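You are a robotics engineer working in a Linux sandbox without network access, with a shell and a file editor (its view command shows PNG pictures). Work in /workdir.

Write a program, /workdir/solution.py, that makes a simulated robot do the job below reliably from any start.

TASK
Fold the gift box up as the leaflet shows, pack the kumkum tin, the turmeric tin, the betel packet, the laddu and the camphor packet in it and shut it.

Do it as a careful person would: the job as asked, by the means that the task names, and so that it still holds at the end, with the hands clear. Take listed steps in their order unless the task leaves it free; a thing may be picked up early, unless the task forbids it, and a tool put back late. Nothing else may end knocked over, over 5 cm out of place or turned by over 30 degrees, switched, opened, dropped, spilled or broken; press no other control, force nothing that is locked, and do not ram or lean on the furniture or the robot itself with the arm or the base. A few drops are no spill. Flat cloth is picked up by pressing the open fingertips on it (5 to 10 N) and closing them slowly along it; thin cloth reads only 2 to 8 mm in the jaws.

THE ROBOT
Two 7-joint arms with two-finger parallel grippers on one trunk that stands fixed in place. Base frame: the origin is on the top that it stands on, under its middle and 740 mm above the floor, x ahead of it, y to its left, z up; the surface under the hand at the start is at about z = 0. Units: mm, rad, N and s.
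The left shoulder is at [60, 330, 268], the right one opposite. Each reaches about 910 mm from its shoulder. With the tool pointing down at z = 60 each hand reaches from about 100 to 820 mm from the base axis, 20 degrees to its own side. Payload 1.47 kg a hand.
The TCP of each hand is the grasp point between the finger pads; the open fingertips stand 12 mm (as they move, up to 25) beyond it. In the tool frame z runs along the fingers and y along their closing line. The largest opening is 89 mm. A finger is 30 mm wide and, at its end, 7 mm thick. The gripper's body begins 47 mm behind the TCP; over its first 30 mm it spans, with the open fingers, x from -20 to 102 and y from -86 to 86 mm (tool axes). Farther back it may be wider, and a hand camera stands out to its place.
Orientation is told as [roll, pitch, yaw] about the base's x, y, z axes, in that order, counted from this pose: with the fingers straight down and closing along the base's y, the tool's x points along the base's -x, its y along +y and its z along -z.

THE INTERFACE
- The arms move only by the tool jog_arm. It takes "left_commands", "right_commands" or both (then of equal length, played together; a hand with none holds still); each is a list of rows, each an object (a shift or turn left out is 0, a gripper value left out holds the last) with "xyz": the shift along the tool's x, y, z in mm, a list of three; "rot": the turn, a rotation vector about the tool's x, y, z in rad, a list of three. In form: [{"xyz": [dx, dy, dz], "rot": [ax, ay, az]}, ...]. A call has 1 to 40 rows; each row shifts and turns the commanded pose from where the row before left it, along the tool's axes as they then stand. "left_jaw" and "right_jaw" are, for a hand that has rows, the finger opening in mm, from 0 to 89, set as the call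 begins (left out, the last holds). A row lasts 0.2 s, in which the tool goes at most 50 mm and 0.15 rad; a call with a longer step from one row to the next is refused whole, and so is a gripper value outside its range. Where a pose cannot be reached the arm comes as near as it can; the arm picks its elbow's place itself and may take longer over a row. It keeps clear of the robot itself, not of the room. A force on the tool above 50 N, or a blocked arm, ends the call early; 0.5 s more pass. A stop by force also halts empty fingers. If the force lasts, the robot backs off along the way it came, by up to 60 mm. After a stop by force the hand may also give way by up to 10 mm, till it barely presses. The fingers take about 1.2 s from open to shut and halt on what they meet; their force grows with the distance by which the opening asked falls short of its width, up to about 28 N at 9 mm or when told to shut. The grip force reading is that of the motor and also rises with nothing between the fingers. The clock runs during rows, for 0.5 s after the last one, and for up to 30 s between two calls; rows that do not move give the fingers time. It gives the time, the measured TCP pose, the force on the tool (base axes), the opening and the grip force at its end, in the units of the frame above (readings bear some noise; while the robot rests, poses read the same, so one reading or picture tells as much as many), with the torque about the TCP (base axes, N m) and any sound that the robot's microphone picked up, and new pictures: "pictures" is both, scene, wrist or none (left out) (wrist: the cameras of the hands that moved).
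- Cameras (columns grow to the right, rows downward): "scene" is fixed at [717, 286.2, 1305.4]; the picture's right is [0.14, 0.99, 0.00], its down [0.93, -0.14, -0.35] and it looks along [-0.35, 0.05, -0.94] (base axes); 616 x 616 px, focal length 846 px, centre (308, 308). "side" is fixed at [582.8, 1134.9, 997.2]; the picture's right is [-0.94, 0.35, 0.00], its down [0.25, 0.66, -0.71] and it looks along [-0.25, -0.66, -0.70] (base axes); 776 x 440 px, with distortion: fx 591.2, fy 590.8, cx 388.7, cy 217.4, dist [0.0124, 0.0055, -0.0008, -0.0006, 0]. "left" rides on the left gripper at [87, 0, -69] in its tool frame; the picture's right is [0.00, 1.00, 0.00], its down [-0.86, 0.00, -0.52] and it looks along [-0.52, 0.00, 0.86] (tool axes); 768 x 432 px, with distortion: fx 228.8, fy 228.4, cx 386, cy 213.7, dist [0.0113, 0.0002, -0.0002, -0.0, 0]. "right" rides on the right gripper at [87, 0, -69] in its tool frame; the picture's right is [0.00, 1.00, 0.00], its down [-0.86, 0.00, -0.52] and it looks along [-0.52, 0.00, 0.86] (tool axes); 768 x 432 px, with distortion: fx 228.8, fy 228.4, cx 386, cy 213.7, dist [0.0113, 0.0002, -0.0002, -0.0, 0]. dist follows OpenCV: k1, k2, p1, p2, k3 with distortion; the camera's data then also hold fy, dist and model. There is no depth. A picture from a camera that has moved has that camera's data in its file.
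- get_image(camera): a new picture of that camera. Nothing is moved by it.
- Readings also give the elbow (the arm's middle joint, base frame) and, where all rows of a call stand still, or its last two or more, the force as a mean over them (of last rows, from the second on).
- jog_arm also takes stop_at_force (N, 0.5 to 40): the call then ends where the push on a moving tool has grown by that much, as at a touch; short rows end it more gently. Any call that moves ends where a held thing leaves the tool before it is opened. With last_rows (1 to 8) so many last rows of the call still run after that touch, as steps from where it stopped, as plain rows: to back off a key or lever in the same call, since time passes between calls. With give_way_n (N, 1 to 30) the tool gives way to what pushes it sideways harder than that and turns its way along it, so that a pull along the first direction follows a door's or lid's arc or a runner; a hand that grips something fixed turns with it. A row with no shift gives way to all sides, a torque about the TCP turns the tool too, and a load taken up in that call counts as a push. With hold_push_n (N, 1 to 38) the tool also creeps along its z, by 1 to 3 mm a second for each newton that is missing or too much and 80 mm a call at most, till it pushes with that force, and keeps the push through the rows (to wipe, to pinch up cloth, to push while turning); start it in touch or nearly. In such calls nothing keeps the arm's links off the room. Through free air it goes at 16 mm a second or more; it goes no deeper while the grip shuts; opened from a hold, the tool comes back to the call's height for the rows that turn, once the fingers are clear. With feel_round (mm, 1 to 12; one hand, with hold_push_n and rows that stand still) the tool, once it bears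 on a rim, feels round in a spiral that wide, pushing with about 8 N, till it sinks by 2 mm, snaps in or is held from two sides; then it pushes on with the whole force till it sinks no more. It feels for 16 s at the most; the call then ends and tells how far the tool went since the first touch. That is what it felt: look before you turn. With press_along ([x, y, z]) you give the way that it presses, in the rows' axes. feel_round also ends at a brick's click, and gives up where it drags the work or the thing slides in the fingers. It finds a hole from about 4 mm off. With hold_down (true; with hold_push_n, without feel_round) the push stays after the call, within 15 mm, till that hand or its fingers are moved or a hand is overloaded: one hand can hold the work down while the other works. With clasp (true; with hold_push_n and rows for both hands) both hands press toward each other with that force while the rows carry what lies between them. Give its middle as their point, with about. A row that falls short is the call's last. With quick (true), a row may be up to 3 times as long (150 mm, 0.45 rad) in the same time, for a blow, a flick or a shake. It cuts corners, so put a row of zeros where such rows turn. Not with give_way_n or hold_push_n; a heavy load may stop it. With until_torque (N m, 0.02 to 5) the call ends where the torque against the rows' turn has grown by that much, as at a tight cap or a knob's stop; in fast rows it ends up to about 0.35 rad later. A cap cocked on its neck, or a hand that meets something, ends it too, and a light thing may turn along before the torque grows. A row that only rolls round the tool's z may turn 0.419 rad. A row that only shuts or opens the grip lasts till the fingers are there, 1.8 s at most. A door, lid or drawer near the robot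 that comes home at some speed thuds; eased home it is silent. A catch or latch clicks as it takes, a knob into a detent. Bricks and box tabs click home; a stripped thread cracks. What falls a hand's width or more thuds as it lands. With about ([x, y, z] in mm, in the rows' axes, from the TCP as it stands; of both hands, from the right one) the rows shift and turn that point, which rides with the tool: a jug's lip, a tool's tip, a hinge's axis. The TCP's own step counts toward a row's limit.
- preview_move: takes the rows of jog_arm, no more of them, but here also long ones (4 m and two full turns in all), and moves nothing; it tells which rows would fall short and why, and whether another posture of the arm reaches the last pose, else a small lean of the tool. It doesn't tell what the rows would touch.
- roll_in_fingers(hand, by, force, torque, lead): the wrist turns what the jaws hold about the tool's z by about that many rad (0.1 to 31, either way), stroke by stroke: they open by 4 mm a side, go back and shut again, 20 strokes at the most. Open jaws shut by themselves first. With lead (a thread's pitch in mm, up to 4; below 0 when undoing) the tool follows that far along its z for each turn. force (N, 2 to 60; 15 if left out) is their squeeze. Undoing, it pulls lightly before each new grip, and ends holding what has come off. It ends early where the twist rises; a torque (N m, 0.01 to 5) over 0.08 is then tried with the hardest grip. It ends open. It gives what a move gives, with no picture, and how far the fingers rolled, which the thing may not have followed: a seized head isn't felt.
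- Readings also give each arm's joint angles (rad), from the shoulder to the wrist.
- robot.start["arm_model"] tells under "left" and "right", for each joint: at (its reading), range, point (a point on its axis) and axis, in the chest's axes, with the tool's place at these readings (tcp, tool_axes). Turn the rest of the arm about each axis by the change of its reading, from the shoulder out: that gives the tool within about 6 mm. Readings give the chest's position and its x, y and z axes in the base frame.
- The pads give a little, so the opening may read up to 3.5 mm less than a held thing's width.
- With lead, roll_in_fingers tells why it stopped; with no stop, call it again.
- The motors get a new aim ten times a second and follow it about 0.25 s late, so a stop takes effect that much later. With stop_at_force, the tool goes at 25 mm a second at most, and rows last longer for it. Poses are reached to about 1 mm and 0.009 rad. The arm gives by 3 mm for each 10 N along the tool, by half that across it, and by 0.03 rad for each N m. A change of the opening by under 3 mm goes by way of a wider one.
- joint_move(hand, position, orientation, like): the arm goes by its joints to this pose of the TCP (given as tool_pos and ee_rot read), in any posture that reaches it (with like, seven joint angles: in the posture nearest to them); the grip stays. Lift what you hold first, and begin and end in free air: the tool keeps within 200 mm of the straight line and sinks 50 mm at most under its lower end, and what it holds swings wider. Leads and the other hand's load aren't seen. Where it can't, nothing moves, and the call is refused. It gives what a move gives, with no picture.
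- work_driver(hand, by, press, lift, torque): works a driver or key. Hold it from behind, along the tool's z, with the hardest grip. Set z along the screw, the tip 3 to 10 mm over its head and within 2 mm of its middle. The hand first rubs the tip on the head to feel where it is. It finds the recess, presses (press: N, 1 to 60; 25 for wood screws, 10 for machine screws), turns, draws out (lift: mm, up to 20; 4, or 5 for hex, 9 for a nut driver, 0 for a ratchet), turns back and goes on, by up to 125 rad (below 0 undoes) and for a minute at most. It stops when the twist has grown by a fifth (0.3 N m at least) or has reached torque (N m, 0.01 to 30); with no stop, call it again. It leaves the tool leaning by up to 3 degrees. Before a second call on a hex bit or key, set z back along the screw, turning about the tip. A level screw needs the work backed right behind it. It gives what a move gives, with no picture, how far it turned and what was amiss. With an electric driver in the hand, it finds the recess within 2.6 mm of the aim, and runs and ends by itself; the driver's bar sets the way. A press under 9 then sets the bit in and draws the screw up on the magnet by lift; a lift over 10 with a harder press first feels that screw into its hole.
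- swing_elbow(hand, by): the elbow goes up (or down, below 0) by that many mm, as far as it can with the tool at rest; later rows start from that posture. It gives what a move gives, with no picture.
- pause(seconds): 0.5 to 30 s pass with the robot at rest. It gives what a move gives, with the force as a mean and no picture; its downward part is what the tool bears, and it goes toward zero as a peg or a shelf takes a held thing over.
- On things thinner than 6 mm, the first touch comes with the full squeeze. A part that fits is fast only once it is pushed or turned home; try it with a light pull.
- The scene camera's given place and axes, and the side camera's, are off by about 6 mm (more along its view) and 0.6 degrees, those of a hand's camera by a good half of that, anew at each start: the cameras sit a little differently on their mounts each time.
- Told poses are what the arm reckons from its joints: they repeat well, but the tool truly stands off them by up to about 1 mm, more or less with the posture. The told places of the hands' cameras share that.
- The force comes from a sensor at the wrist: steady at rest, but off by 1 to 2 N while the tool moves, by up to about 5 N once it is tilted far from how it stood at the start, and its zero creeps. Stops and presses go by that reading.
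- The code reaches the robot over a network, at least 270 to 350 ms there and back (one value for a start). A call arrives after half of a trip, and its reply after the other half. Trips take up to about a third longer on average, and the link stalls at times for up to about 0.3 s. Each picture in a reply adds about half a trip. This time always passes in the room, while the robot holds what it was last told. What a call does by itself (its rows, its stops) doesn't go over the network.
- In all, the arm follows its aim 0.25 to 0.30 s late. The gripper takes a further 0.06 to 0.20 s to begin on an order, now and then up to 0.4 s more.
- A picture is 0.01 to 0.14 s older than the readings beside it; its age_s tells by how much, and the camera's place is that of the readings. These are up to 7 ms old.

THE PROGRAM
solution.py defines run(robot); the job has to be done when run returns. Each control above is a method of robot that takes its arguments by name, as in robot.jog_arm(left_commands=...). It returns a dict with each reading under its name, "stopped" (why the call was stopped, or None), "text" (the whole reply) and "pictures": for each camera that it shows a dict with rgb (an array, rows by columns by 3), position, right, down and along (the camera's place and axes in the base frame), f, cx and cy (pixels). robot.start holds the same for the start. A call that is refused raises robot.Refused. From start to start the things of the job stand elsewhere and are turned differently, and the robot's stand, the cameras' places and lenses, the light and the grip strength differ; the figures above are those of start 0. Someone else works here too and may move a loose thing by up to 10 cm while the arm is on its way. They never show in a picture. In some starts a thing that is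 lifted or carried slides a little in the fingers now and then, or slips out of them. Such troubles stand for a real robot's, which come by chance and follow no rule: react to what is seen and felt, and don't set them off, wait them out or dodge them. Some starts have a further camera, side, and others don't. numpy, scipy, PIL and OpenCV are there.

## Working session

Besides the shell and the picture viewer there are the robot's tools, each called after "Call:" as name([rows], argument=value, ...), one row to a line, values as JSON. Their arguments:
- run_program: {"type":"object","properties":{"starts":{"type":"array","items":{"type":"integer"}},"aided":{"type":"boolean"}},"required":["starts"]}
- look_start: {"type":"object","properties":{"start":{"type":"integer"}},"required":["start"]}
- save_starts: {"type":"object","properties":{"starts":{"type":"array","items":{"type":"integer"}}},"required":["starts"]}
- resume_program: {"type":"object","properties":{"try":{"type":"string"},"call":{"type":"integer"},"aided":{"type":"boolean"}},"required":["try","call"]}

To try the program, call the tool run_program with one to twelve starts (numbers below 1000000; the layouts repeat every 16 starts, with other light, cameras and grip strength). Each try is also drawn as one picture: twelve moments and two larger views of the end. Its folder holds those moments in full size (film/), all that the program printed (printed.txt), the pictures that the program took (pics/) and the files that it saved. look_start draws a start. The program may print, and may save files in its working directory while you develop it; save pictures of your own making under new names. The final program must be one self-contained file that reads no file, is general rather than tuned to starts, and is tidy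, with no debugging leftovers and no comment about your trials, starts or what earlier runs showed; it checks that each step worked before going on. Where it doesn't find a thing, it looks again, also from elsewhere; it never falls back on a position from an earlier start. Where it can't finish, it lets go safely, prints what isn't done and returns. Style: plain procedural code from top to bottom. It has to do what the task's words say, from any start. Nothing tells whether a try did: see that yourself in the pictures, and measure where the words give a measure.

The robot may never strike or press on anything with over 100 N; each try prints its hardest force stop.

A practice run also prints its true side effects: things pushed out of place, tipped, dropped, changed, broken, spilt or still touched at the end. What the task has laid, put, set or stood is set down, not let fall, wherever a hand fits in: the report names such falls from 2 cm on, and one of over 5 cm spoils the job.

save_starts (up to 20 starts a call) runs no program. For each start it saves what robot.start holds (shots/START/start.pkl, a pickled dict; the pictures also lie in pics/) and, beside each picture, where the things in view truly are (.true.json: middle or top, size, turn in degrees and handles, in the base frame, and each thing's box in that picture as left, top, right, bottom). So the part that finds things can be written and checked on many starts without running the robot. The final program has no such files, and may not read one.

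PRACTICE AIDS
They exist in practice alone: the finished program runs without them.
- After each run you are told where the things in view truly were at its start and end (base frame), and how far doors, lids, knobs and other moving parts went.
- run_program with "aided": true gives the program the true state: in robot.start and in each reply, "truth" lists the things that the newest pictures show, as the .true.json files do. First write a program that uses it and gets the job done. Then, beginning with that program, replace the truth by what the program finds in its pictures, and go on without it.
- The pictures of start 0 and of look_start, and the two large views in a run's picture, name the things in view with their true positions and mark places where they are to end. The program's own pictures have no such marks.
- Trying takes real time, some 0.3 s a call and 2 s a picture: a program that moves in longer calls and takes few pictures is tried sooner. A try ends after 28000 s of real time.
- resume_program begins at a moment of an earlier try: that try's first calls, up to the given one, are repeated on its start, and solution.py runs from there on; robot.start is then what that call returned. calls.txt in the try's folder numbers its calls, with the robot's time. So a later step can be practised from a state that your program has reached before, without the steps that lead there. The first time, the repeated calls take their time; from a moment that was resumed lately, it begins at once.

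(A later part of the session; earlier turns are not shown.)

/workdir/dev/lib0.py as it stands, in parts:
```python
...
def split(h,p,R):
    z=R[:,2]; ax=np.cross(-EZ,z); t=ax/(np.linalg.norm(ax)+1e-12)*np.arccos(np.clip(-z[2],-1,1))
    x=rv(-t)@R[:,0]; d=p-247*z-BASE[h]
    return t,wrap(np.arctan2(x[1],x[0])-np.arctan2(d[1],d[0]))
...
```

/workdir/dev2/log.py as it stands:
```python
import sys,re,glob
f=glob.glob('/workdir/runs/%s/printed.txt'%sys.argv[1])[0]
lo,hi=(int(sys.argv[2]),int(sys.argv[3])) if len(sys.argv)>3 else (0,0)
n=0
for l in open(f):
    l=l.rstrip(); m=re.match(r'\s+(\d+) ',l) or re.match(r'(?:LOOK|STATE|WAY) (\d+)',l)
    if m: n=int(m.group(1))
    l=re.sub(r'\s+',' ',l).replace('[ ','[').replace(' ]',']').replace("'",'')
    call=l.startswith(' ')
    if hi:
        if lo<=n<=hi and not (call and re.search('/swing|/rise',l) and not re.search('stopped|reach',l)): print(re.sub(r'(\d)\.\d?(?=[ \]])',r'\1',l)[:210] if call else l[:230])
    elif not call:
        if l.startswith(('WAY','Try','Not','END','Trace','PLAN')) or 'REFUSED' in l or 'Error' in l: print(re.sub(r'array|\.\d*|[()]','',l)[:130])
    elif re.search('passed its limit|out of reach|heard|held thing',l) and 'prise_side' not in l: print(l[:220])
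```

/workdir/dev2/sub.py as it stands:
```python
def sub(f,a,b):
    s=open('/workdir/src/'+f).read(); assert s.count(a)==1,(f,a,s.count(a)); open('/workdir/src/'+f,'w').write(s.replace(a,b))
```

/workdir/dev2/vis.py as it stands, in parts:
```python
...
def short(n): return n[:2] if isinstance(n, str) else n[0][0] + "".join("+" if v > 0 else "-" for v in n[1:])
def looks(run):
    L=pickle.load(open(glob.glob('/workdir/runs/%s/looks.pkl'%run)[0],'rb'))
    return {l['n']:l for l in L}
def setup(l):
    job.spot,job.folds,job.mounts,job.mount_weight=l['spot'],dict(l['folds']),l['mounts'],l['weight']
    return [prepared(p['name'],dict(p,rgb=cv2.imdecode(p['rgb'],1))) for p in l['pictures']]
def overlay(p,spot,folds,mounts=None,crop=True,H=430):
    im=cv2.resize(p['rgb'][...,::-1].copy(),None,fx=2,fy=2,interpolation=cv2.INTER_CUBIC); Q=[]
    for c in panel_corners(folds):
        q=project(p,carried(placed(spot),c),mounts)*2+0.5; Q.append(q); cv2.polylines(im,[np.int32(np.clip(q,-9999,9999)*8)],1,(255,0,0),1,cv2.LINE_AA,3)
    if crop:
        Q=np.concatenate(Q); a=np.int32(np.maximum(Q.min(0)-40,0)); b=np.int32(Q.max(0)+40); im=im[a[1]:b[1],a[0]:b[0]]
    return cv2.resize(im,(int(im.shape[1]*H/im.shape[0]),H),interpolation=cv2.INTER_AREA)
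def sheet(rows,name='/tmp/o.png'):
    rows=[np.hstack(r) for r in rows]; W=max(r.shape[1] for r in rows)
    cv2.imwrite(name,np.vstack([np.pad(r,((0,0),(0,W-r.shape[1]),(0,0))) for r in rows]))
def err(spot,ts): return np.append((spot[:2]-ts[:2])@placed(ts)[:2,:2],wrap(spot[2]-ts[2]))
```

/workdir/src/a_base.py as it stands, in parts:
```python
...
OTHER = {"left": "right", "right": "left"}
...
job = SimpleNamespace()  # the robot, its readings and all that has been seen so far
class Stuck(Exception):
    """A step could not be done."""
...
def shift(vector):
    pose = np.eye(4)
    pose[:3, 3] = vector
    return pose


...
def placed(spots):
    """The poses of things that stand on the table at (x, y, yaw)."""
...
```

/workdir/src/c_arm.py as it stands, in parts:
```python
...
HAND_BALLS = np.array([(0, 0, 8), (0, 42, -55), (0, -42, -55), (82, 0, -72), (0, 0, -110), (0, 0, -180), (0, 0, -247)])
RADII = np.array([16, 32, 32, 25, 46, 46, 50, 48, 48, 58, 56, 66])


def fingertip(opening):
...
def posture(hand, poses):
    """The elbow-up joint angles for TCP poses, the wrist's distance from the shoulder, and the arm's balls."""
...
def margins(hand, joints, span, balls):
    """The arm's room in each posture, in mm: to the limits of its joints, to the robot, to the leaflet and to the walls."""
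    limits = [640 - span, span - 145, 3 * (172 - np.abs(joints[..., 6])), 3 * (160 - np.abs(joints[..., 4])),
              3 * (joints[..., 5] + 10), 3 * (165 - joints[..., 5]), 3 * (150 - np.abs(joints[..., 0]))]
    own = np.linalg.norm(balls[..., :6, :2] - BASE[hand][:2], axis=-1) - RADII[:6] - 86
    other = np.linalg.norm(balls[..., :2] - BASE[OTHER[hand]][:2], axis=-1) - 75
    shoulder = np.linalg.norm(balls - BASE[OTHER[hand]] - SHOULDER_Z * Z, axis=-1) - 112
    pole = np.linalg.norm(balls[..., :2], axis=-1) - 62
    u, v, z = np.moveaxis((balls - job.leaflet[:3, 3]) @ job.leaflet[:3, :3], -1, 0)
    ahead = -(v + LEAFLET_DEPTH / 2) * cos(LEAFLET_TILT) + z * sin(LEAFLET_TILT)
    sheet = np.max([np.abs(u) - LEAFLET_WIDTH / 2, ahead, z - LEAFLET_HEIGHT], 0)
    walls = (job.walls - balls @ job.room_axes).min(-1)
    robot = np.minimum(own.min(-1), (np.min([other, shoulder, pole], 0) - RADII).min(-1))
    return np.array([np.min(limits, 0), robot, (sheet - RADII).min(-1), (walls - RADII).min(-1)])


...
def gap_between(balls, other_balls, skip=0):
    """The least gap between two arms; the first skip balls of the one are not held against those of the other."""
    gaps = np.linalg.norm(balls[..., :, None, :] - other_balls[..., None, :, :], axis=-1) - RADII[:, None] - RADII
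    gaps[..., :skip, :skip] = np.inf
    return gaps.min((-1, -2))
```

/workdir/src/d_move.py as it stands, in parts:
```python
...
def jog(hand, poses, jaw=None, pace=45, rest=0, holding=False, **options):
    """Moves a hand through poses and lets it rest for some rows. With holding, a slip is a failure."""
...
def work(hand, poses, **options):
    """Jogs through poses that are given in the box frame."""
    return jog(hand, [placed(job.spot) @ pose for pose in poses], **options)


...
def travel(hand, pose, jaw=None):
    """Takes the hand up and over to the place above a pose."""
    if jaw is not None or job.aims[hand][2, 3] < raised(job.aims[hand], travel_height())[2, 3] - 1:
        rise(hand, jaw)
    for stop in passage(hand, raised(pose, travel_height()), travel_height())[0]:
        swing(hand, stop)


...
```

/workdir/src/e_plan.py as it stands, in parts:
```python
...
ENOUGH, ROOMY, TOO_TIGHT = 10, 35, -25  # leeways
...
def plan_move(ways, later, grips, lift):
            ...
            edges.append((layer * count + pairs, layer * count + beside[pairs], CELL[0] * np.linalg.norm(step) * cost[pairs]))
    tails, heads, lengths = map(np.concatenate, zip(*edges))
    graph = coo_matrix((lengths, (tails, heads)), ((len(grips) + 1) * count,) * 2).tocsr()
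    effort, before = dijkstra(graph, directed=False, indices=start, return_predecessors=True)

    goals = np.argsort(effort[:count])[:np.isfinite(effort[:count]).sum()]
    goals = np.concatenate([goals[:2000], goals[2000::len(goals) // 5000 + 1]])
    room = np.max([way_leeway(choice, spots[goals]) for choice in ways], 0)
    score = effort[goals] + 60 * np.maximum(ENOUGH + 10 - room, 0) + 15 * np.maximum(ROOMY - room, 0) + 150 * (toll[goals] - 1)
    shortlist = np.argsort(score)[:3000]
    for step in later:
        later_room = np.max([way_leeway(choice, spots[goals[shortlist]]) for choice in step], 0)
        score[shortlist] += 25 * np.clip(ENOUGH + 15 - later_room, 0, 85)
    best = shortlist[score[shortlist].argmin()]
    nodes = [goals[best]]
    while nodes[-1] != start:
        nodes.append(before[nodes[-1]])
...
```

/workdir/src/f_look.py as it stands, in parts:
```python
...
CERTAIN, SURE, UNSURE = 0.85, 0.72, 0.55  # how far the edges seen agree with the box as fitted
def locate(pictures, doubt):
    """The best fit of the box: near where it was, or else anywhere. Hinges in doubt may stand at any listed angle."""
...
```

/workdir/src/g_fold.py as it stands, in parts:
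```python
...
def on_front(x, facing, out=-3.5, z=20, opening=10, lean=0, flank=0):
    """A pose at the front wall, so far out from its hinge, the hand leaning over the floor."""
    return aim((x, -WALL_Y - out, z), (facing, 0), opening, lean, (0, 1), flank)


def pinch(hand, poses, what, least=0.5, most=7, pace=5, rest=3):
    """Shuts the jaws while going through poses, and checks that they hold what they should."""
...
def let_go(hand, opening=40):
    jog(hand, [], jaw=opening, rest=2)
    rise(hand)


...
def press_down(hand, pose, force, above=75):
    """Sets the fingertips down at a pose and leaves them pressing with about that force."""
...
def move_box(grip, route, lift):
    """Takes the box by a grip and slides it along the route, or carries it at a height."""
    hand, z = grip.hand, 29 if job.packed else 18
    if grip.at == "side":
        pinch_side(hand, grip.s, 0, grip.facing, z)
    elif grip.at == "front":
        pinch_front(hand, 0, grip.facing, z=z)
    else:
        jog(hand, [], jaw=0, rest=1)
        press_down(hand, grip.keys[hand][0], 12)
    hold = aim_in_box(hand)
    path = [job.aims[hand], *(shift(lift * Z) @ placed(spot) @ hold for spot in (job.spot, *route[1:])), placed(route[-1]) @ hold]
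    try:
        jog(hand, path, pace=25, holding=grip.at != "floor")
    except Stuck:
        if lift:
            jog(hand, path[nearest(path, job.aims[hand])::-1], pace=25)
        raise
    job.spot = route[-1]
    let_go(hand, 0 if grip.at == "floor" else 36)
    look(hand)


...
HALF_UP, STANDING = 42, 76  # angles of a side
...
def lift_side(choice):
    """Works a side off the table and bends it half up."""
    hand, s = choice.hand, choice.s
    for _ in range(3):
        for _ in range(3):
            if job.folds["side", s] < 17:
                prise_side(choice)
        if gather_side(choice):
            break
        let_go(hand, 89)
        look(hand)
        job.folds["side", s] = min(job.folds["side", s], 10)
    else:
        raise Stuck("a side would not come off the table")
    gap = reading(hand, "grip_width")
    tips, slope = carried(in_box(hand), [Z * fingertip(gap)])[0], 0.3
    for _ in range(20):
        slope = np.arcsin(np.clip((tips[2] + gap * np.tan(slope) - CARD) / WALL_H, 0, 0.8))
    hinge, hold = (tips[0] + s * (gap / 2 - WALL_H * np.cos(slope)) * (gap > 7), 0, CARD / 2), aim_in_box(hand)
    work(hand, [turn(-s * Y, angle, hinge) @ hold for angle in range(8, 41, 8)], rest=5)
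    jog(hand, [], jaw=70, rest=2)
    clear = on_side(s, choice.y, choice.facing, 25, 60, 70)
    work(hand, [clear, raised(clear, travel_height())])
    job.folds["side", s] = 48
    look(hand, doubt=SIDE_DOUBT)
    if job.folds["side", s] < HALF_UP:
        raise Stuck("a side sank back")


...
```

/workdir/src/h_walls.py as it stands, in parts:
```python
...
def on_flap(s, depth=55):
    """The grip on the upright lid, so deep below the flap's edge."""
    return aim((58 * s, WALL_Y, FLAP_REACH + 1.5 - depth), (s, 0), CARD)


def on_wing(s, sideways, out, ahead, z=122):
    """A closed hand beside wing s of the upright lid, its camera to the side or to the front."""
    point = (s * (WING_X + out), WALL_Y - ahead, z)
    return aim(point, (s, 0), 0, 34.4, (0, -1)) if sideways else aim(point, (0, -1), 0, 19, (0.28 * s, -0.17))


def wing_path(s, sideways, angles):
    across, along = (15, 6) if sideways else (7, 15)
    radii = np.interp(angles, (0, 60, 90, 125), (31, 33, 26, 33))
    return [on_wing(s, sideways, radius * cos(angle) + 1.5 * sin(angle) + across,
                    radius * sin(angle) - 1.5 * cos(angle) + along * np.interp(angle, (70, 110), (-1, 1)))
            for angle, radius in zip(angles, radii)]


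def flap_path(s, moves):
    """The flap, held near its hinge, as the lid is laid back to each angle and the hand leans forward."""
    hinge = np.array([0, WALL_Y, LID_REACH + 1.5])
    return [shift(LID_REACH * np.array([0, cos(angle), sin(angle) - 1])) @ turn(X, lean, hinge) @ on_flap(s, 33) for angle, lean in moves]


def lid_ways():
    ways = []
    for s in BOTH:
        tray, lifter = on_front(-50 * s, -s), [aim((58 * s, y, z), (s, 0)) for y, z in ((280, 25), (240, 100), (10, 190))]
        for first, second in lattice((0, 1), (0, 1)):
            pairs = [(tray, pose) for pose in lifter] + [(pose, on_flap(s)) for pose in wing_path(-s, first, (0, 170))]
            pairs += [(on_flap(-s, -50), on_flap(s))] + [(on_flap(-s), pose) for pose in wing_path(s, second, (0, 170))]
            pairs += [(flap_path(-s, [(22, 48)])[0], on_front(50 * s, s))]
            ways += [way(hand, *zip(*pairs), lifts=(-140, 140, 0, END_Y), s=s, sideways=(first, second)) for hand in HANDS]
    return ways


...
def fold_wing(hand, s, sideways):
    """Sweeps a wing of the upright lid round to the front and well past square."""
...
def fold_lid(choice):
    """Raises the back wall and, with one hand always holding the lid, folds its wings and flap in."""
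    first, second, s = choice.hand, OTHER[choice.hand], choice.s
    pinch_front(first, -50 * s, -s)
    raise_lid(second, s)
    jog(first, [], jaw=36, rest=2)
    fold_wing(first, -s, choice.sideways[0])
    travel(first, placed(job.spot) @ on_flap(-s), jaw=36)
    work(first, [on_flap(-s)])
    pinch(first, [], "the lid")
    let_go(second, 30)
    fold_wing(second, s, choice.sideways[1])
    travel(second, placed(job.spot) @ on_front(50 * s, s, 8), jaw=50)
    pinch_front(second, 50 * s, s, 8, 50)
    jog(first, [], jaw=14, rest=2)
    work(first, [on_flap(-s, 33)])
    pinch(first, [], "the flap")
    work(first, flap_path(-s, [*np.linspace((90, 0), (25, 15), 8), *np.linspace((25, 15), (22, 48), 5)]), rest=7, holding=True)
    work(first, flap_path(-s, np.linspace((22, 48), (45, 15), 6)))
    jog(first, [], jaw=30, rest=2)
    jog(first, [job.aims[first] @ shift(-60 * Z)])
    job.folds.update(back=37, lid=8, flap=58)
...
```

```bash
cd /workdir; python3 dev2/log.py 095_start5 296 331 | cut -c1-120 | sed 's/fold_front\///'; echo; python3 dev2/log.py 095_start3 255 300 | cut -c1-120 | sed 's/fold_front\///'
```

```text
 296 550s r press_down/touch_down tip [34 35 3] F [0 -0 0] w 44 g 0 stopped in row 7 (right hand): the force on the tool
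 297 551s r press_down tip [34 35 2] F [3 3 15] w 45 g 3.4
 298 553s r press_down tip [33 35 2] F [6 7 30] w 47 g 8.2
LOOK 300 [s, l] [272.1 -66.6 199.5] err [0.4 -1.6 0.5] share 0.91 hits 163 cpu 0.3 fr=24/23 s+=87/84 e++=85/86 e+-=85/83
 301 556s l roll_front tip [-59 -191 109] F [-0 0 0] w 0 g 23.1
 302 558s l roll_front tip [-60 -191 21] F [-0 0 0] w 0 g 22.1
 303 561s l roll_front tip [-60 -177 21] F [0 0 0] w 0 g 22 stopped in row 9 (left hand): the force on the to
 304 566s l roll_front tip [-59 -24 65] F [-0 -0 5] w 0 g 22.4
 305 569s l roll_front tip [-60 -31 29] F [-0 7 14] w 0 g 22.4
 306 572s l roll_front tip [-59 -31 125] F [-0 0 0] w 0 g 22.6
LOOK 308 [s, l] [273. -63.3 200.4] err [-0.5 -1.6 0.4] share 0.95 hits 204 cpu 0.3 fr=47/50 to=50/47 in=28/50 s+=88/85 e
 309 574s l squeeze_front tip [-59 -68 132] F [-0 0 0] w 77 g 0.0
 310 576s l squeeze_front tip [-60 -67 29] F [0 0 0] w 80 g 0.0
 311 578s l squeeze_front tip [-60 -26 40] F [-0 -2 0] w 80 g 0.8
 312 581s l squeeze_front tip [-59 -35 67] F [-0 -2 -0] w 80 g 1.5
 313 582s l squeeze_front tip [-59 -42 62] F [0 -1 -1] w 62 g 1.3
 314 584s l squeeze_front tip [-60 -48 57] F [-0 -1 -1] w 44 g 1.0
 315 588s l squeeze_front tip [-60 -57 27] F [0 3 2] w 44 g 2.0
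 316 589s l squeeze_front tip [-60 -55 23] F [-0 2 3] w 26 g 1.0
 317 591s l squeeze_front tip [-60 -54 10] F [0 0 5] w 25 g 0.1
 318 598s l squeeze_front tip [-59 -60 7] F [0 -1 0] w 9 g 27.5
 319 600s r click_front tip [35 37 90] F [0 -0 -0] w 44 g 0.0
 320 602s r click_front tip [66 -59 80] F [0 -0 -0] w 0 g 22.9
 321 603s r click_front/press_down tip [65 -59 62] F [0 -0 -0] w 0 g 22.3
 322 606s r press_down/touch_down tip [65 -59 57] F [0 -0 -0] w 0 g 22 stopped in row 7 (right hand): the force on the t
 323 607s r click_front/press_down tip [64 -60 56] F [3 2 13] w 0 g 21.8
 324 608s r click_front/press_down tip [64 -61 56] F [7 6 26] w 0 g 21.7
 325 610s l click_front tip [-60 -60 7] F [-1 -0 0] w 9 g 14.9
 326 612s l click_front tip [-60 -60 7] F [-3 -1 0] w 9 g 6.9
 327 614s l click_front tip [-60 -59 7] F [-0 0 0] w 26 g 0 heard: click, click
LOOK 331 [s, l] [273.8 -62.2 200.6] err [0.5 -2.1 0.6] share 0.96 hits 273 cpu 0.4 fr=90/90 to=72/81 in=107/98 s+=92/89 
STATE 331 616s
PLAN lift 0 room 29 cpu 6.9 (right, front, 0, -1, 3, array([273.8, -62.2, 200.6]), array([243.8, -32.2, 200.6]))

LOOK 256 [s, r] [374.1 -42.7 77.3] err [0.1 1. -0.7] share 0.92 hits 137 cpu 0.3 fr=22/23 s+=86/83 e++=85/84 e+-=85/83 s
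 257 489s r roll_front tip [-59 -192 109] F [0 0 0] w 0 g 22.6
 258 491s r roll_front tip [-59 -193 17] F [0 0 0] w 0 g 22.8
 259 494s r roll_front tip [-59 -181 17] F [0 0 0] w 0 g 22 stopped in row 9 (right hand): the force on the t
 260 499s r roll_front tip [-59 -28 64] F [0 -1 8] w 0 g 22.4
 261 502s r roll_front tip [-58 -40 20] F [1 4 7] w 0 g 22.2
 262 504s r roll_front tip [-60 -31 124] F [0 0 0] w 0 g 22.3
LOOK 264 [s, r] [380.4 -46. 79.5] err [-1.1 0.4 -0.5] share 0.95 hits 250 cpu 0.4 fr=42/49 to=52/51 in=33/52 s+=86/84 e+
 265 507s r squeeze_front tip [-60 -69 125] F [0 -0 0] w 44 g 0.1
 266 508s r squeeze_front tip [-60 -68 28] F [0 0 0] w 80 g 0.0
 267 511s r squeeze_front tip [-60 -26 40] F [-0 -2 1] w 80 g 1.4
 268 513s r squeeze_front tip [-60 -35 67] F [-0 -1 0] w 80 g 1.7
 269 514s r squeeze_front tip [-60 -41 62] F [-0 -1 -0] w 62 g 1.3
 270 516s r squeeze_front tip [-60 -48 55] F [0 -2 0] w 44 g 1.4
 271 520s r squeeze_front tip [-59 -58 26] F [0 1 4] w 44 g 1.0
 272 521s r squeeze_front tip [-59 -55 23] F [1 2 4] w 26 g 1.3
 273 523s r squeeze_front tip [-59 -54 7] F [0 1 0] w 28 g 3.8
 274 530s r squeeze_front tip [-60 -60 6] F [-0 -1 0] w 9 g 27.3
 275 532s l click_front tip [36 39 93] F [0 0 -0] w 43 g 0.1
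 276 534s l click_front tip [66 -59 80] F [0 -0 -0] w 0 g 20.9
 277 535s l click_front/press_down tip [66 -59 62] F [0 -0 0] w 0 g 21.0
 278 538s l press_down/touch_down tip [66 -59 57] F [0 0 0] w 0 g 21 stopped in row 7 (left hand): the force on the tool
 279 539s l click_front/press_down tip [65 -60 56] F [2 2 8] w 0 g 21.9
 280 541s l click_front/press_down tip [65 -61 56] F [4 6 19] w 0 g 22.3
 281 542s l click_front/press_down tip [64 -62 56] F [5 8 24] w 0 g 21.7
 282 544s r click_front tip [-61 -60 5] F [-2 -2 0] w 9 g 15.0
 283 546s r click_front tip [-61 -60 5] F [-0 -0 0] w 9 g 6.8
 284 548s r click_front tip [-59 -58 9] F [0 1 0] w 26 g 0.7
 288 554s r click_front tip [-54 -60 74] F [0 0 0] w 0 g 22.5
 289 555s r click_front/press_down tip [-54 -59 61] F [0 0 1] w 0 g 21.9
 290 557s r press_down/touch_down tip [-54 -59 61] F [0 0 1] w 0 g 22 stopped in row 3 (right hand): the force on the to
 291 558s r click_front/press_down tip [-54 -60 59] F [0 0 7] w 0 g 22.0
 292 560s r click_front/press_down tip [-54 -60 56] F [-2 2 14] w 0 g 22.2
 293 562s r click_front/press_down tip [-54 -63 55] F [-5 2 21] w 0 g 21.9
 295 565s r click_front tip [-0 -60 74] F [0 0 0] w 0 g 21.9
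 296 566s r click_front/press_down tip [-0 -58 62] F [0 0 1] w 0 g 21.8
 297 567s r press_down/touch_down tip [-0 -59 62] F [0 0 1] w 0 g 21 stopped in row 3 (right hand): the force on the too
 298 569s r click_front/press_down tip [0 -60 59] F [-1 0 6] w 0 g 22.0
 299 570s r click_front/press_down tip [0 -60 55] F [-1 1 12] w 0 g 22.0
 300 572s r click_front/press_down tip [0 -61 55] F [-4 3 20] w 0 g 22.3
```

```bash
cd /workdir; for r in 095_start7 095_start9 095_start14 094_start6; do grep "roll_front" runs/$r/printed.txt | sed 's/  */ /g' | cut -c1-110 | sed -n 4,5p; done; python3 dev2/log.py 095_start9 280 316 | cut -c1-120 | sed 's/fold_front\///' | tail -28;  python3 dev2/log.py 095_start14 | head -32
```

```text
 334 584s l fold_front/roll_front tip [-59.5 -24.6 64.8] F [ 1. -0.6 4.9] w 0.0 g 22.4 
 335 587s l fold_front/roll_front tip [-59.5 -36.5 23.2] F [0.7 4. 5.9] w 0.0 g 22.6 
 260 520s r fold_front/roll_front tip [ 60.2 -25. 65.4] F [ 0.5 -0.2 4.5] w 0.0 g 22.6 
 261 524s r fold_front/roll_front tip [ 60.2 -37.5 23.1] F [-0.2 3.3 4.8] w 0.0 g 22.5 
 321 593s l fold_front/roll_front tip [-60. -26. 65.] F [ 0.2 -4. 5.5] w 0.0 g 22.7 
 322 597s l fold_front/roll_front tip [-60.4 -34.4 26.8] F [ 1.2 4.5 11.1] w 0.0 g 22.5 
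 261 502s l fold_front/roll_front tip [-60.2 -26.1 65. ] F [-1.1 -4. 7.6] w 0.0 g 22.1 
 262 506s l fold_front/roll_front tip [-59.9 -38. 21.2] F [-0.5 2.3 1.9] w 0.0 g 22.9 
STATE 283 570s
LOOK 287 [s, r] [309. 27.6 -27.9] err [-1.2 0.1 0.1] share 0.96 hits 301 cpu 0.3 fr=87/90 to=58/75 in=36/104 s+=92/88 e+
WAY 287 fold_front room 14 {hand: right, dislike: 12, s: 1}
 291 585s l press_down tip [-35 34 8] F [-0 0 0] w 44 g 0.0
 292 587s l press_down/touch_down tip [-34 34 3] F [-0 0 0] w 44 g 0 stopped in row 6 (left hand): the force on the tool
 293 589s l press_down tip [-33 34 2] F [-2 1 14] w 44 g 2.1
 294 591s l press_down tip [-31 34 1] F [-5 1 24] w 47 g 6.6
 295 593s l press_down tip [-31 34 1] F [-6 2 28] w 46 g 9.1
LOOK 297 [s, r] [309.2 27.6 -27.9] err [-1.4 1.1 0.1] share 0.95 hits 265 cpu 0.3 fr=87/90 to=58/76 in=36/103 s+=92/89 e
 298 597s r squeeze_front tip [60 -67 133] F [0 -0 -0] w 80 g 0.0
 299 598s r squeeze_front tip [60 -68 28] F [0 -0 -0] w 80 g 0.2
 300 601s r squeeze_front tip [60 -25 40] F [1 -1 -1] w 80 g 0.7
 301 603s r squeeze_front tip [60 -35 68] F [-0 -1 -1] w 80 g 1.1
 302 605s r squeeze_front tip [60 -41 62] F [-0 -2 -1] w 62 g 1.2
 303 606s r squeeze_front tip [60 -48 57] F [-0 -2 -0] w 44 g 1.2
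 304 610s r squeeze_front tip [60 -58 25] F [0 -0 -0] w 44 g 0.1
 305 612s r squeeze_front tip [60 -55 22] F [0 -0 -0] w 26 g 0.1
 306 614s r squeeze_front tip [60 -53 9] F [0 -0 -0] w 26 g 0.1
 307 621s r squeeze_front tip [60 -61 8] F [0 -5 2] w 9 g 28.3
 308 623s l click_front tip [-33 34 25] F [0 -0 1] w 43 g 0 stopped in row 3 (left hand): the held thing left
 309 624s l click_front tip [-37 35 79] F [-0 0 -0] w 43 g 0.0
 310 626s l click_front tip [-66 -59 79] F [-0 0 -0] w 0 g 22.7
 311 627s l click_front/press_down tip [-65 -59 61] F [-0 0 0] w 0 g 22.3
 312 630s l press_down/touch_down tip [-66 -59 55] F [0 0 0] w 0 g 21 stopped in row 8 (left hand): the force on the too
 313 631s l click_front/press_down tip [-65 -59 54] F [-6 2 14] w 0 g 22.3
 314 633s l click_front/press_down tip [-64 -60 54] F [-10 4 26] w 0 g 22 heard: click, click
 315 634s r click_front tip [61 -59 8] F [2 -3 1] w 9 g 16.9
 316 636s r click_front tip [61 -59 7] F [1 -0 -0] w 9 g 6.7
WAY 18 lift_side room 67 {hand: right, dislike: 0, s: 1, y: 0, facing: -1}
Trying again, as a side sank back
WAY 72 lift_side room 67 {hand: right, dislike: 5, s: 1, y: -25, facing: -1}
WAY 86 crease_side room 33 {hand: right, dislike: 0, s: 1, facing: -1}
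WAY 114 lift_side room 12 {hand: left, dislike: 0, s: -1, y: 0, facing: -1}
Trying again, as a side sank back
PLAN lift 0 room 35 cpu 3 right, side, 1, -1, 7, [255 , -188, 448], [315 , -143, 433]
WAY 187 lift_side room 34 {hand: left, dislike: 5, s: -1, y: -25, facing: -1}
WAY 202 crease_side room 49 {hand: left, dislike: 0, s: -1, facing: -1}
WAY 221 fold_ear room 47 {hand: left, dislike: 0, s: 1, t: -1, facing: -1}
WAY 233 fold_ear room 48 {hand: left, dislike: 0, s: -1, t: -1, facing: 1}
WAY 245 fold_ear room 47 {hand: left, dislike: 0, s: 1, t: 1, facing: 1}
PLAN lift 0 room 38 cpu 3 right, side, 1, -1, 5, [287, -139, 78], [332, -124, 86]
WAY 271 fold_ear room 38 {hand: left, dislike: 0, s: -1, t: 1, facing: -1}
PLAN lift 0 room 63 cpu 2 right, side, -1, -1, 18, [334, -136, 82], [274, -76, 202]
WAY 295 tip_forward room 62 {hand: right, dislike: 0, s: -1}
WAY 308 fold_front room 28 {hand: left, dislike: 0, s: -1}
Trying again, as the tabs did not click
WAY 379 fold_front room 16 {hand: left, dislike: 12, s: -1}
 398 720s l fold_front/squeeze_front tip [-59.1 -57.4 19.1] F [-0.2 0.7 -0.4] w 30.1 g 2.0 stopped in row 3 (left hand): the held thing left the tool;
 409 743s l fold_front/click_front tip [-60.5 -58. 8.9] F [0. 0.1 -0.5] w 25.9 g 0.1 heard: click, click
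WAY 417 tip_back room 22 {hand: right, dislike: 0, s: -1}
PLAN lift 0 room 26 cpu 13 right, front, 0, -1, 7, [275, -64, 202], [290, 25, 202]
WAY 442 fold_lid room 26 {hand: right, dislike: 0, s: -1, sideways: npfloat640, npfloat640}
 453 831s r travel/rise tip [50.6 -60.3 209.4] F [0.4 -0.9 -0.2] w 0.0 g 20.8 right hand out of reach, approached as far as the arm can: row 5 (row 5: the arm would meet the other arm; sho
Trying again, as the right hand stopped short: out of reach
Not done: the box cannot be made out
END gifts [354 492 19] [437 496 19] [359 648 19] [398 570 24] [446 647 19]
END 464 846s
```

```bash
cd /workdir; cat > /tmp/v5.py <<'E'
exec(open('/workdir/dev2/vis.py').read())
for run,spot,first,s,z in (('7',(263,58,-171),'right',-1,196.6),('14',(290,25,202),'right',-1,209.4)):
    import re
    L=[l for l in open('/workdir/runs/095_start%s/printed.txt'%run)]
    i=[k for k,l in enumerate(L) if 'meet the other' in l][0]
    look_=[l for l in L[:i] if l.startswith('LOOK')][-1]; spot=np.array(re.findall(r"\] \[([^\]]*)\]",look_)[0].split(),float); print(spot, L[i][150:330])
    B=placed(spot); b2=posture(OTHER[first],B@on_flap(s))[2]
    for zz in (20,120,160,z,z+25,z+50,300):
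        b1=posture(first,B@on_front(-50*s,-s,z=zz,opening=0))[2]
        g=np.linalg.norm(b1[:,None]-b2[None],axis=-1)-RADII[:,None]-RADII
        print(zz,g.min().round(),np.unravel_index(g.argmin(),g.shape), [gap_between(posture(first,B@shift(-s*dx*X)@on_front(-50*s,-s,z=zz,opening=0))[2],b2).round() for dx in (40,80,120)], [gap_between(posture(first,B@shift(-dx*Y)@on_front(-50*s,-s,z=zz,opening=0))[2],b2).round() for dx in (40,80)])
E
python3 /tmp/v5.py; python3 dev2/log.py 095_start9 | tail -12
```

```text
[ 273.2  -25.6 -173.9] w 5: the arm would meet the other arm; sho

20 58.0 (np.int64(5), np.int64(2)) [np.float64(89.0), np.float64(115.0), np.float64(146.0)] [np.float64(59.0), np.float64(49.0)]
120 2.0 (np.int64(6), np.int64(7)) [np.float64(34.0), np.float64(69.0), np.float64(96.0)] [np.float64(21.0), np.float64(33.0)]
160 -6.0 (np.int64(6), np.int64(7)) [np.float64(25.0), np.float64(45.0), np.float64(72.0)] [np.float64(-3.0), np.float64(-7.0)]
196.6 -10.0 (np.int64(6), np.int64(8)) [np.float64(1.0), np.float64(25.0), np.float64(55.0)] [np.float64(-37.0), np.float64(-43.0)]
221.6 -23.0 (np.int64(6), np.int64(8)) [np.float64(-10.0), np.float64(16.0), np.float64(48.0)] [np.float64(-57.0), np.float64(-66.0)]
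246.6 -29.0 (np.int64(6), np.int64(8)) [np.float64(-15.0), np.float64(12.0), np.float64(46.0)] [np.float64(-68.0), np.float64(-85.0)]
300 -23.0 (np.int64(5), np.int64(8)) [np.float64(-9.0), np.float64(18.0), np.float64(51.0)] [np.float64(-60.0), np.float64(-72.0)]
[291.3  26.2 202.5] w 5: the arm would meet the other arm; sho

20 58.0 (np.int64(5), np.int64(2)) [np.float64(92.0), np.float64(121.0), np.float64(152.0)] [np.float64(86.0), np.float64(94.0)]
120 7.0 (np.int64(6), np.int64(7)) [np.float64(41.0), np.float64(77.0), np.float64(115.0)] [np.float64(32.0), np.float64(41.0)]
160 -0.0 (np.int64(6), np.int64(7)) [np.float64(35.0), np.float64(70.0), np.float64(100.0)] [np.float64(10.0), np.float64(3.0)]
209.4 -1.0 (np.int64(6), np.int64(8)) [np.float64(20.0), np.float64(48.0), np.float64(82.0)] [np.float64(-29.0), np.float64(-41.0)]
234.4 -10.0 (np.int64(6), np.int64(8)) [np.float64(13.0), np.float64(43.0), np.float64(77.0)] [np.float64(-42.0), np.float64(-58.0)]
259.4 -12.0 (np.int64(6), np.int64(8)) [np.float64(11.0), np.float64(42.0), np.float64(76.0)] [np.float64(-45.0), np.float64(-63.0)]
300 -5.0 (np.int64(5), np.int64(8)) [np.float64(17.0), np.float64(47.0), np.float64(81.0)] [np.float64(-38.0), np.float64(-53.0)]
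END gifts [-16 -219 19] [12 -296 19] [135 -179 19] [71 -239 24] [161 -262 19]
END 369 739s
Traceback most recent call last:
 raise Stuck(f"the {hand} hand stopped short: {stop or out of reach}")
Traceback most recent call last:
 raise Stuck(f"the {hand} hand stopped short: {stop or out of reach}")
Traceback most recent call last:
 raise Stuck(f"the {hand} hand stopped short: {stop or out of reach}")
Traceback most recent call last:
 raise Stuck(f"the {hand} hand stopped short: {stop or out of reach}")
Traceback most recent call last:
 raise Stuck(f"the {hand} hand stopped short: {stop or out of reach}")
```

```bash
cd /workdir; cat > /tmp/ed1.py <<'E'
exec(open('/workdir/dev2/sub.py').read())
# --- arms: the elbow housing stands far out
sub('c_arm.py','''RADII = np.array([16, 32, 32, 25, 46, 46, 50, 48, 48, 58, 56, 66])
''','''RADII = np.array([16, 32, 32, 25, 46, 46, 50, 48, 48, 58, 56, 66])
ELBOW_HOUSING = 45 * (np.arange(len(RADII)) == 9)  # it stands out to one side of its ball
''')
sub('c_arm.py','(walls - RADII).min(-1)])','(walls - RADII - ELBOW_HOUSING).min(-1)])')
# --- planning
sub('e_plan.py','60 * np.maximum(ENOUGH + 10 - room, 0) + 15','150 * np.maximum(ENOUGH - room, 0) + 60 * np.maximum(ENOUGH + 10 - room, 0) + 15')
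sub('e_plan.py','''    score = effort[goals] + 150 * np.maximum(ENOUGH - room, 0) + 60 * np.maximum(ENOUGH + 10 - room, 0) + 15 * np.maximum(ROOMY - room, 0) + 150 * (toll[goals] - 1)
''','''    score = effort[goals] + np.maximum(np.array([ENOUGH, ENOUGH + 10, ROOMY]) - room[:, None], 0) @ (120, 60, 15) + 150 * (toll[goals] - 1)
''')
# --- dragging the flat blank
sub('g_fold.py','''    hand, z = grip.hand, 29 if job.packed else 18
''','''    hand, z, manner = grip.hand, 29 if job.packed else 18, dict(pace=25, holding=True)
''')
sub('g_fold.py','''        press_down(hand, grip.keys[hand][0], 12)
''','''        press_down(hand, grip.keys[hand][0], 12)
        manner = dict(pace=4, hold_push_n=12)
''')
sub('g_fold.py','''jog(hand, path, pace=25, holding=grip.at != "floor")''','''jog(hand, path, **manner)''')
# --- lifting a side in two goes is no failure
sub('g_fold.py','''    hand, s = choice.hand, choice.s
    for _ in range(3):
        for _ in range(3):''','''    hand, s = choice.hand, choice.s
    before = job.folds["side", s]
    for _ in range(3):
        for _ in range(3):''')
sub('g_fold.py','''    if job.folds["side", s] < HALF_UP:
        raise Stuck("a side sank back")''','''    if job.folds["side", s] < min(before + 15, HALF_UP):
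        raise Stuck("a side sank back")''')
# --- the lid
sub('h_walls.py','''def on_wing(s, sideways''','''def off_flap(s):
    """Above and outside the grip on the lid, where the arm is clear of the other."""
    return shift(X * 70 * s) @ on_flap(s, -55)


def off_front(s):
    """From the grip on the front wall up and outward, round the arm that holds the lid."""
    return [on_front(x * s, s, 3, z) for x, z in ((50, 75), (140, 130), (150, 265))]


def on_wing(s, sideways''')
sub('h_walls.py','''            pairs = [(tray, pose) for pose in lifter] + [(pose, on_flap(s)) for pose in wing_path(-s, first, (0, 170))]
            pairs += [(on_flap(-s, -50), on_flap(s))] + [(on_flap(-s), pose) for pose in wing_path(s, second, (0, 170))]
            pairs += [(flap_path(-s, [(22, 48)])[0], on_front(50 * s, s))]
''','''            pairs = [(tray, pose) for pose in lifter]
            pairs += [(pose, on_flap(s)) for pose in (*off_front(-s)[::2], *wing_path(-s, first, (0, 170)), off_flap(-s), on_flap(-s, 30))]
            pairs += [(on_flap(-s), pose) for pose in (on_flap(s, 30), off_flap(s), *wing_path(s, second, (0, 170)), *off_front(s)[::-2])]
            pairs += [(flap_path(-s, [(22, 48)])[0], on_front(50 * s, s))]
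''')
sub('h_walls.py','''    fold_wing(first, -s, choice.sideways[0])
    travel(first, placed(job.spot) @ on_flap(-s), jaw=36)
    work(first, [on_flap(-s)])
    pinch(first, [], "the lid")
    let_go(second, 30)
    fold_wing(second, s, choice.sideways[1])
    travel(second, placed(job.spot) @ on_front(50 * s, s, 8), jaw=50)
''','''    work(first, off_front(-s))
    fold_wing(first, -s, choice.sideways[0])
    travel(first, placed(job.spot) @ off_flap(-s), jaw=36)
    work(first, [on_flap(-s, 25), on_flap(-s)], pace=30)
    pinch(first, [], "the lid")
    jog(second, [], jaw=30, rest=2)
    work(second, [on_flap(s, 25), off_flap(s)], pace=30)
    fold_wing(second, s, choice.sideways[1])
    travel(second, placed(job.spot) @ off_front(s)[-1], jaw=50)
    work(second, off_front(s)[1:2])
''')
E
python3 /tmp/ed1.py
cat > dev2/lt.py <<'E'
# offline test of locate on saved looks
exec(open('/workdir/dev2/vis.py').read())
import os
stress=float(sys.argv[1]); rng=np.random.default_rng(1); bad=tot=0; cpu=0
for run in sys.argv[2:]:
    for n,l in looks(run).items():
        ts,tf=l['truth']
        if ts is None or 'board' in l or l['spot'] is None or not l['doubt']: continue
        P=setup(l)
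        job.settled={k:v for k,v in job.folds.items() if v in (88,85,90,72,107,93) and k not in l['doubt']}
        job.spot=job.spot+stress*rng.uniform(-1,1,3)*(25,25,10)
        t=time.process_time(); fit=locate(P,l['doubt']); t=time.process_time()-t; cpu+=t; tot+=1
        e=err(fit.spot,ts); d={short(k):(round(fit.folds[k]),round(tf[k])) for k in l['doubt'] if k in tf and abs(fit.folds[k]-tf[k])>12 and k not in('top','inner')}
        if np.abs(e).max()>6 or d or fit.share<SURE:
            bad+=1; print(run,n,e,'share %.2f t %.1f'%(fit.share,t),d,flush=True)
print(bad,tot,'cpu %.0f'%cpu)
E
(python3 dev2/lt.py 0 095_start1 095_start14 095_start9 095_start7 095_start3 095_start5 > /tmp/a.txt &  python3 dev2/lt.py 1 095_start1 095_start14 095_start9 095_start7 > /tmp/b.txt; wait); cat /tmp/a.txt /tmp/b.txt
```

```text
095_start1 198 [-12.   -1.3   0.7] share 0.42 t 2.4 {'s+': (57, 70), 's-': (100, 84)}
095_start1 205 [-11.8  -1.4   0.6] share 0.43 t 4.4 {'s+': (57, 70), 's-': (100, 84)}
095_start14 460 [ 4.7 95.8 -6.4] share 0.13 t 3.1 {'ba': (68, 41), 'fl': (80, 1), 'w+': (97, 1), 'w-': (98, 1)}
095_start7 408 [-0.9  0.  -0.3] share 0.93 t 0.9 {'ba': (39, 57)}
095_start5 175 [16.7 -1.2 -0.1] share 0.74 t 1.0 {'s+': (100, 79), 's-': (51, 70)}
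095_start5 194 [-2.5  0.8 -0.9] share 0.80 t 1.0 {'s-': (95, 82)}
6 83 cpu 53
095_start1 198 [-12.   -1.3   0.7] share 0.42 t 2.3 {'s+': (57, 70), 's-': (100, 84)}
095_start1 205 [-11.8  -1.4   0.6] share 0.43 t 3.8 {'s+': (57, 70), 's-': (100, 84)}
095_start14 460 [ 2.7 89.4 -4.4] share 0.13 t 3.0 {'ba': (70, 41), 'fl': (59, 1), 'w+': (45, 1), 'w-': (97, 1)}
095_start7 107 [-0.2  1.6  0.2] share 0.77 t 1.0 {'s+': (78, 0)}
095_start7 408 [-0.9 -0.4 -0.1] share 0.81 t 1.0 {'ba': (39, 57), 'w-': (97, 1)}
095_start7 468 [-0.3 -2.8 -0.3] share 0.89 t 0.4 {'w-': (45, 93)}
6 51 cpu 37
```

```bash
cd /workdir; cat > /tmp/v1.py <<'E'
exec(open('/workdir/dev2/vis.py').read())
rows=[]
for run,n in (('095_start14',460),('095_start5',175)):
    l=looks(run)[n]; P=setup(l); ts,tf=l['truth']; print(ts,l['spot'],{short(k):round(v) for k,v in l['folds'].items()})
    F={**l['folds'],**tf}
    rows.append([overlay(p,ts,F,H=340,crop=p['name']=='scene') for p in P])
sheet(rows)
E
python3 /tmp/v1.py
```

```text
[ 250.  126. -155.] [291.3  26.2 202.5] {'fr': 90, 'to': 72, 'in': 107, 'ba': 90, 'li': 0, 'fl': 0, 's+': 88, 'w+': 0, 'e++': 85, 'e+-': 90, 's-': 88, 'w-': 0, 'e-+': 85, 'e--': 90}
[ 265. -174.   93.] [ 265.5 -151.7  452.1] {'fr': 1, 'to': 0, 'in': 0, 'ba': 0, 'li': 0, 'fl': 0, 's+': 88, 'w+': 0, 'e++': 0, 'e+-': 0, 's-': 48, 'w-': 0, 'e-+': 0, 'e--': 0}
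```

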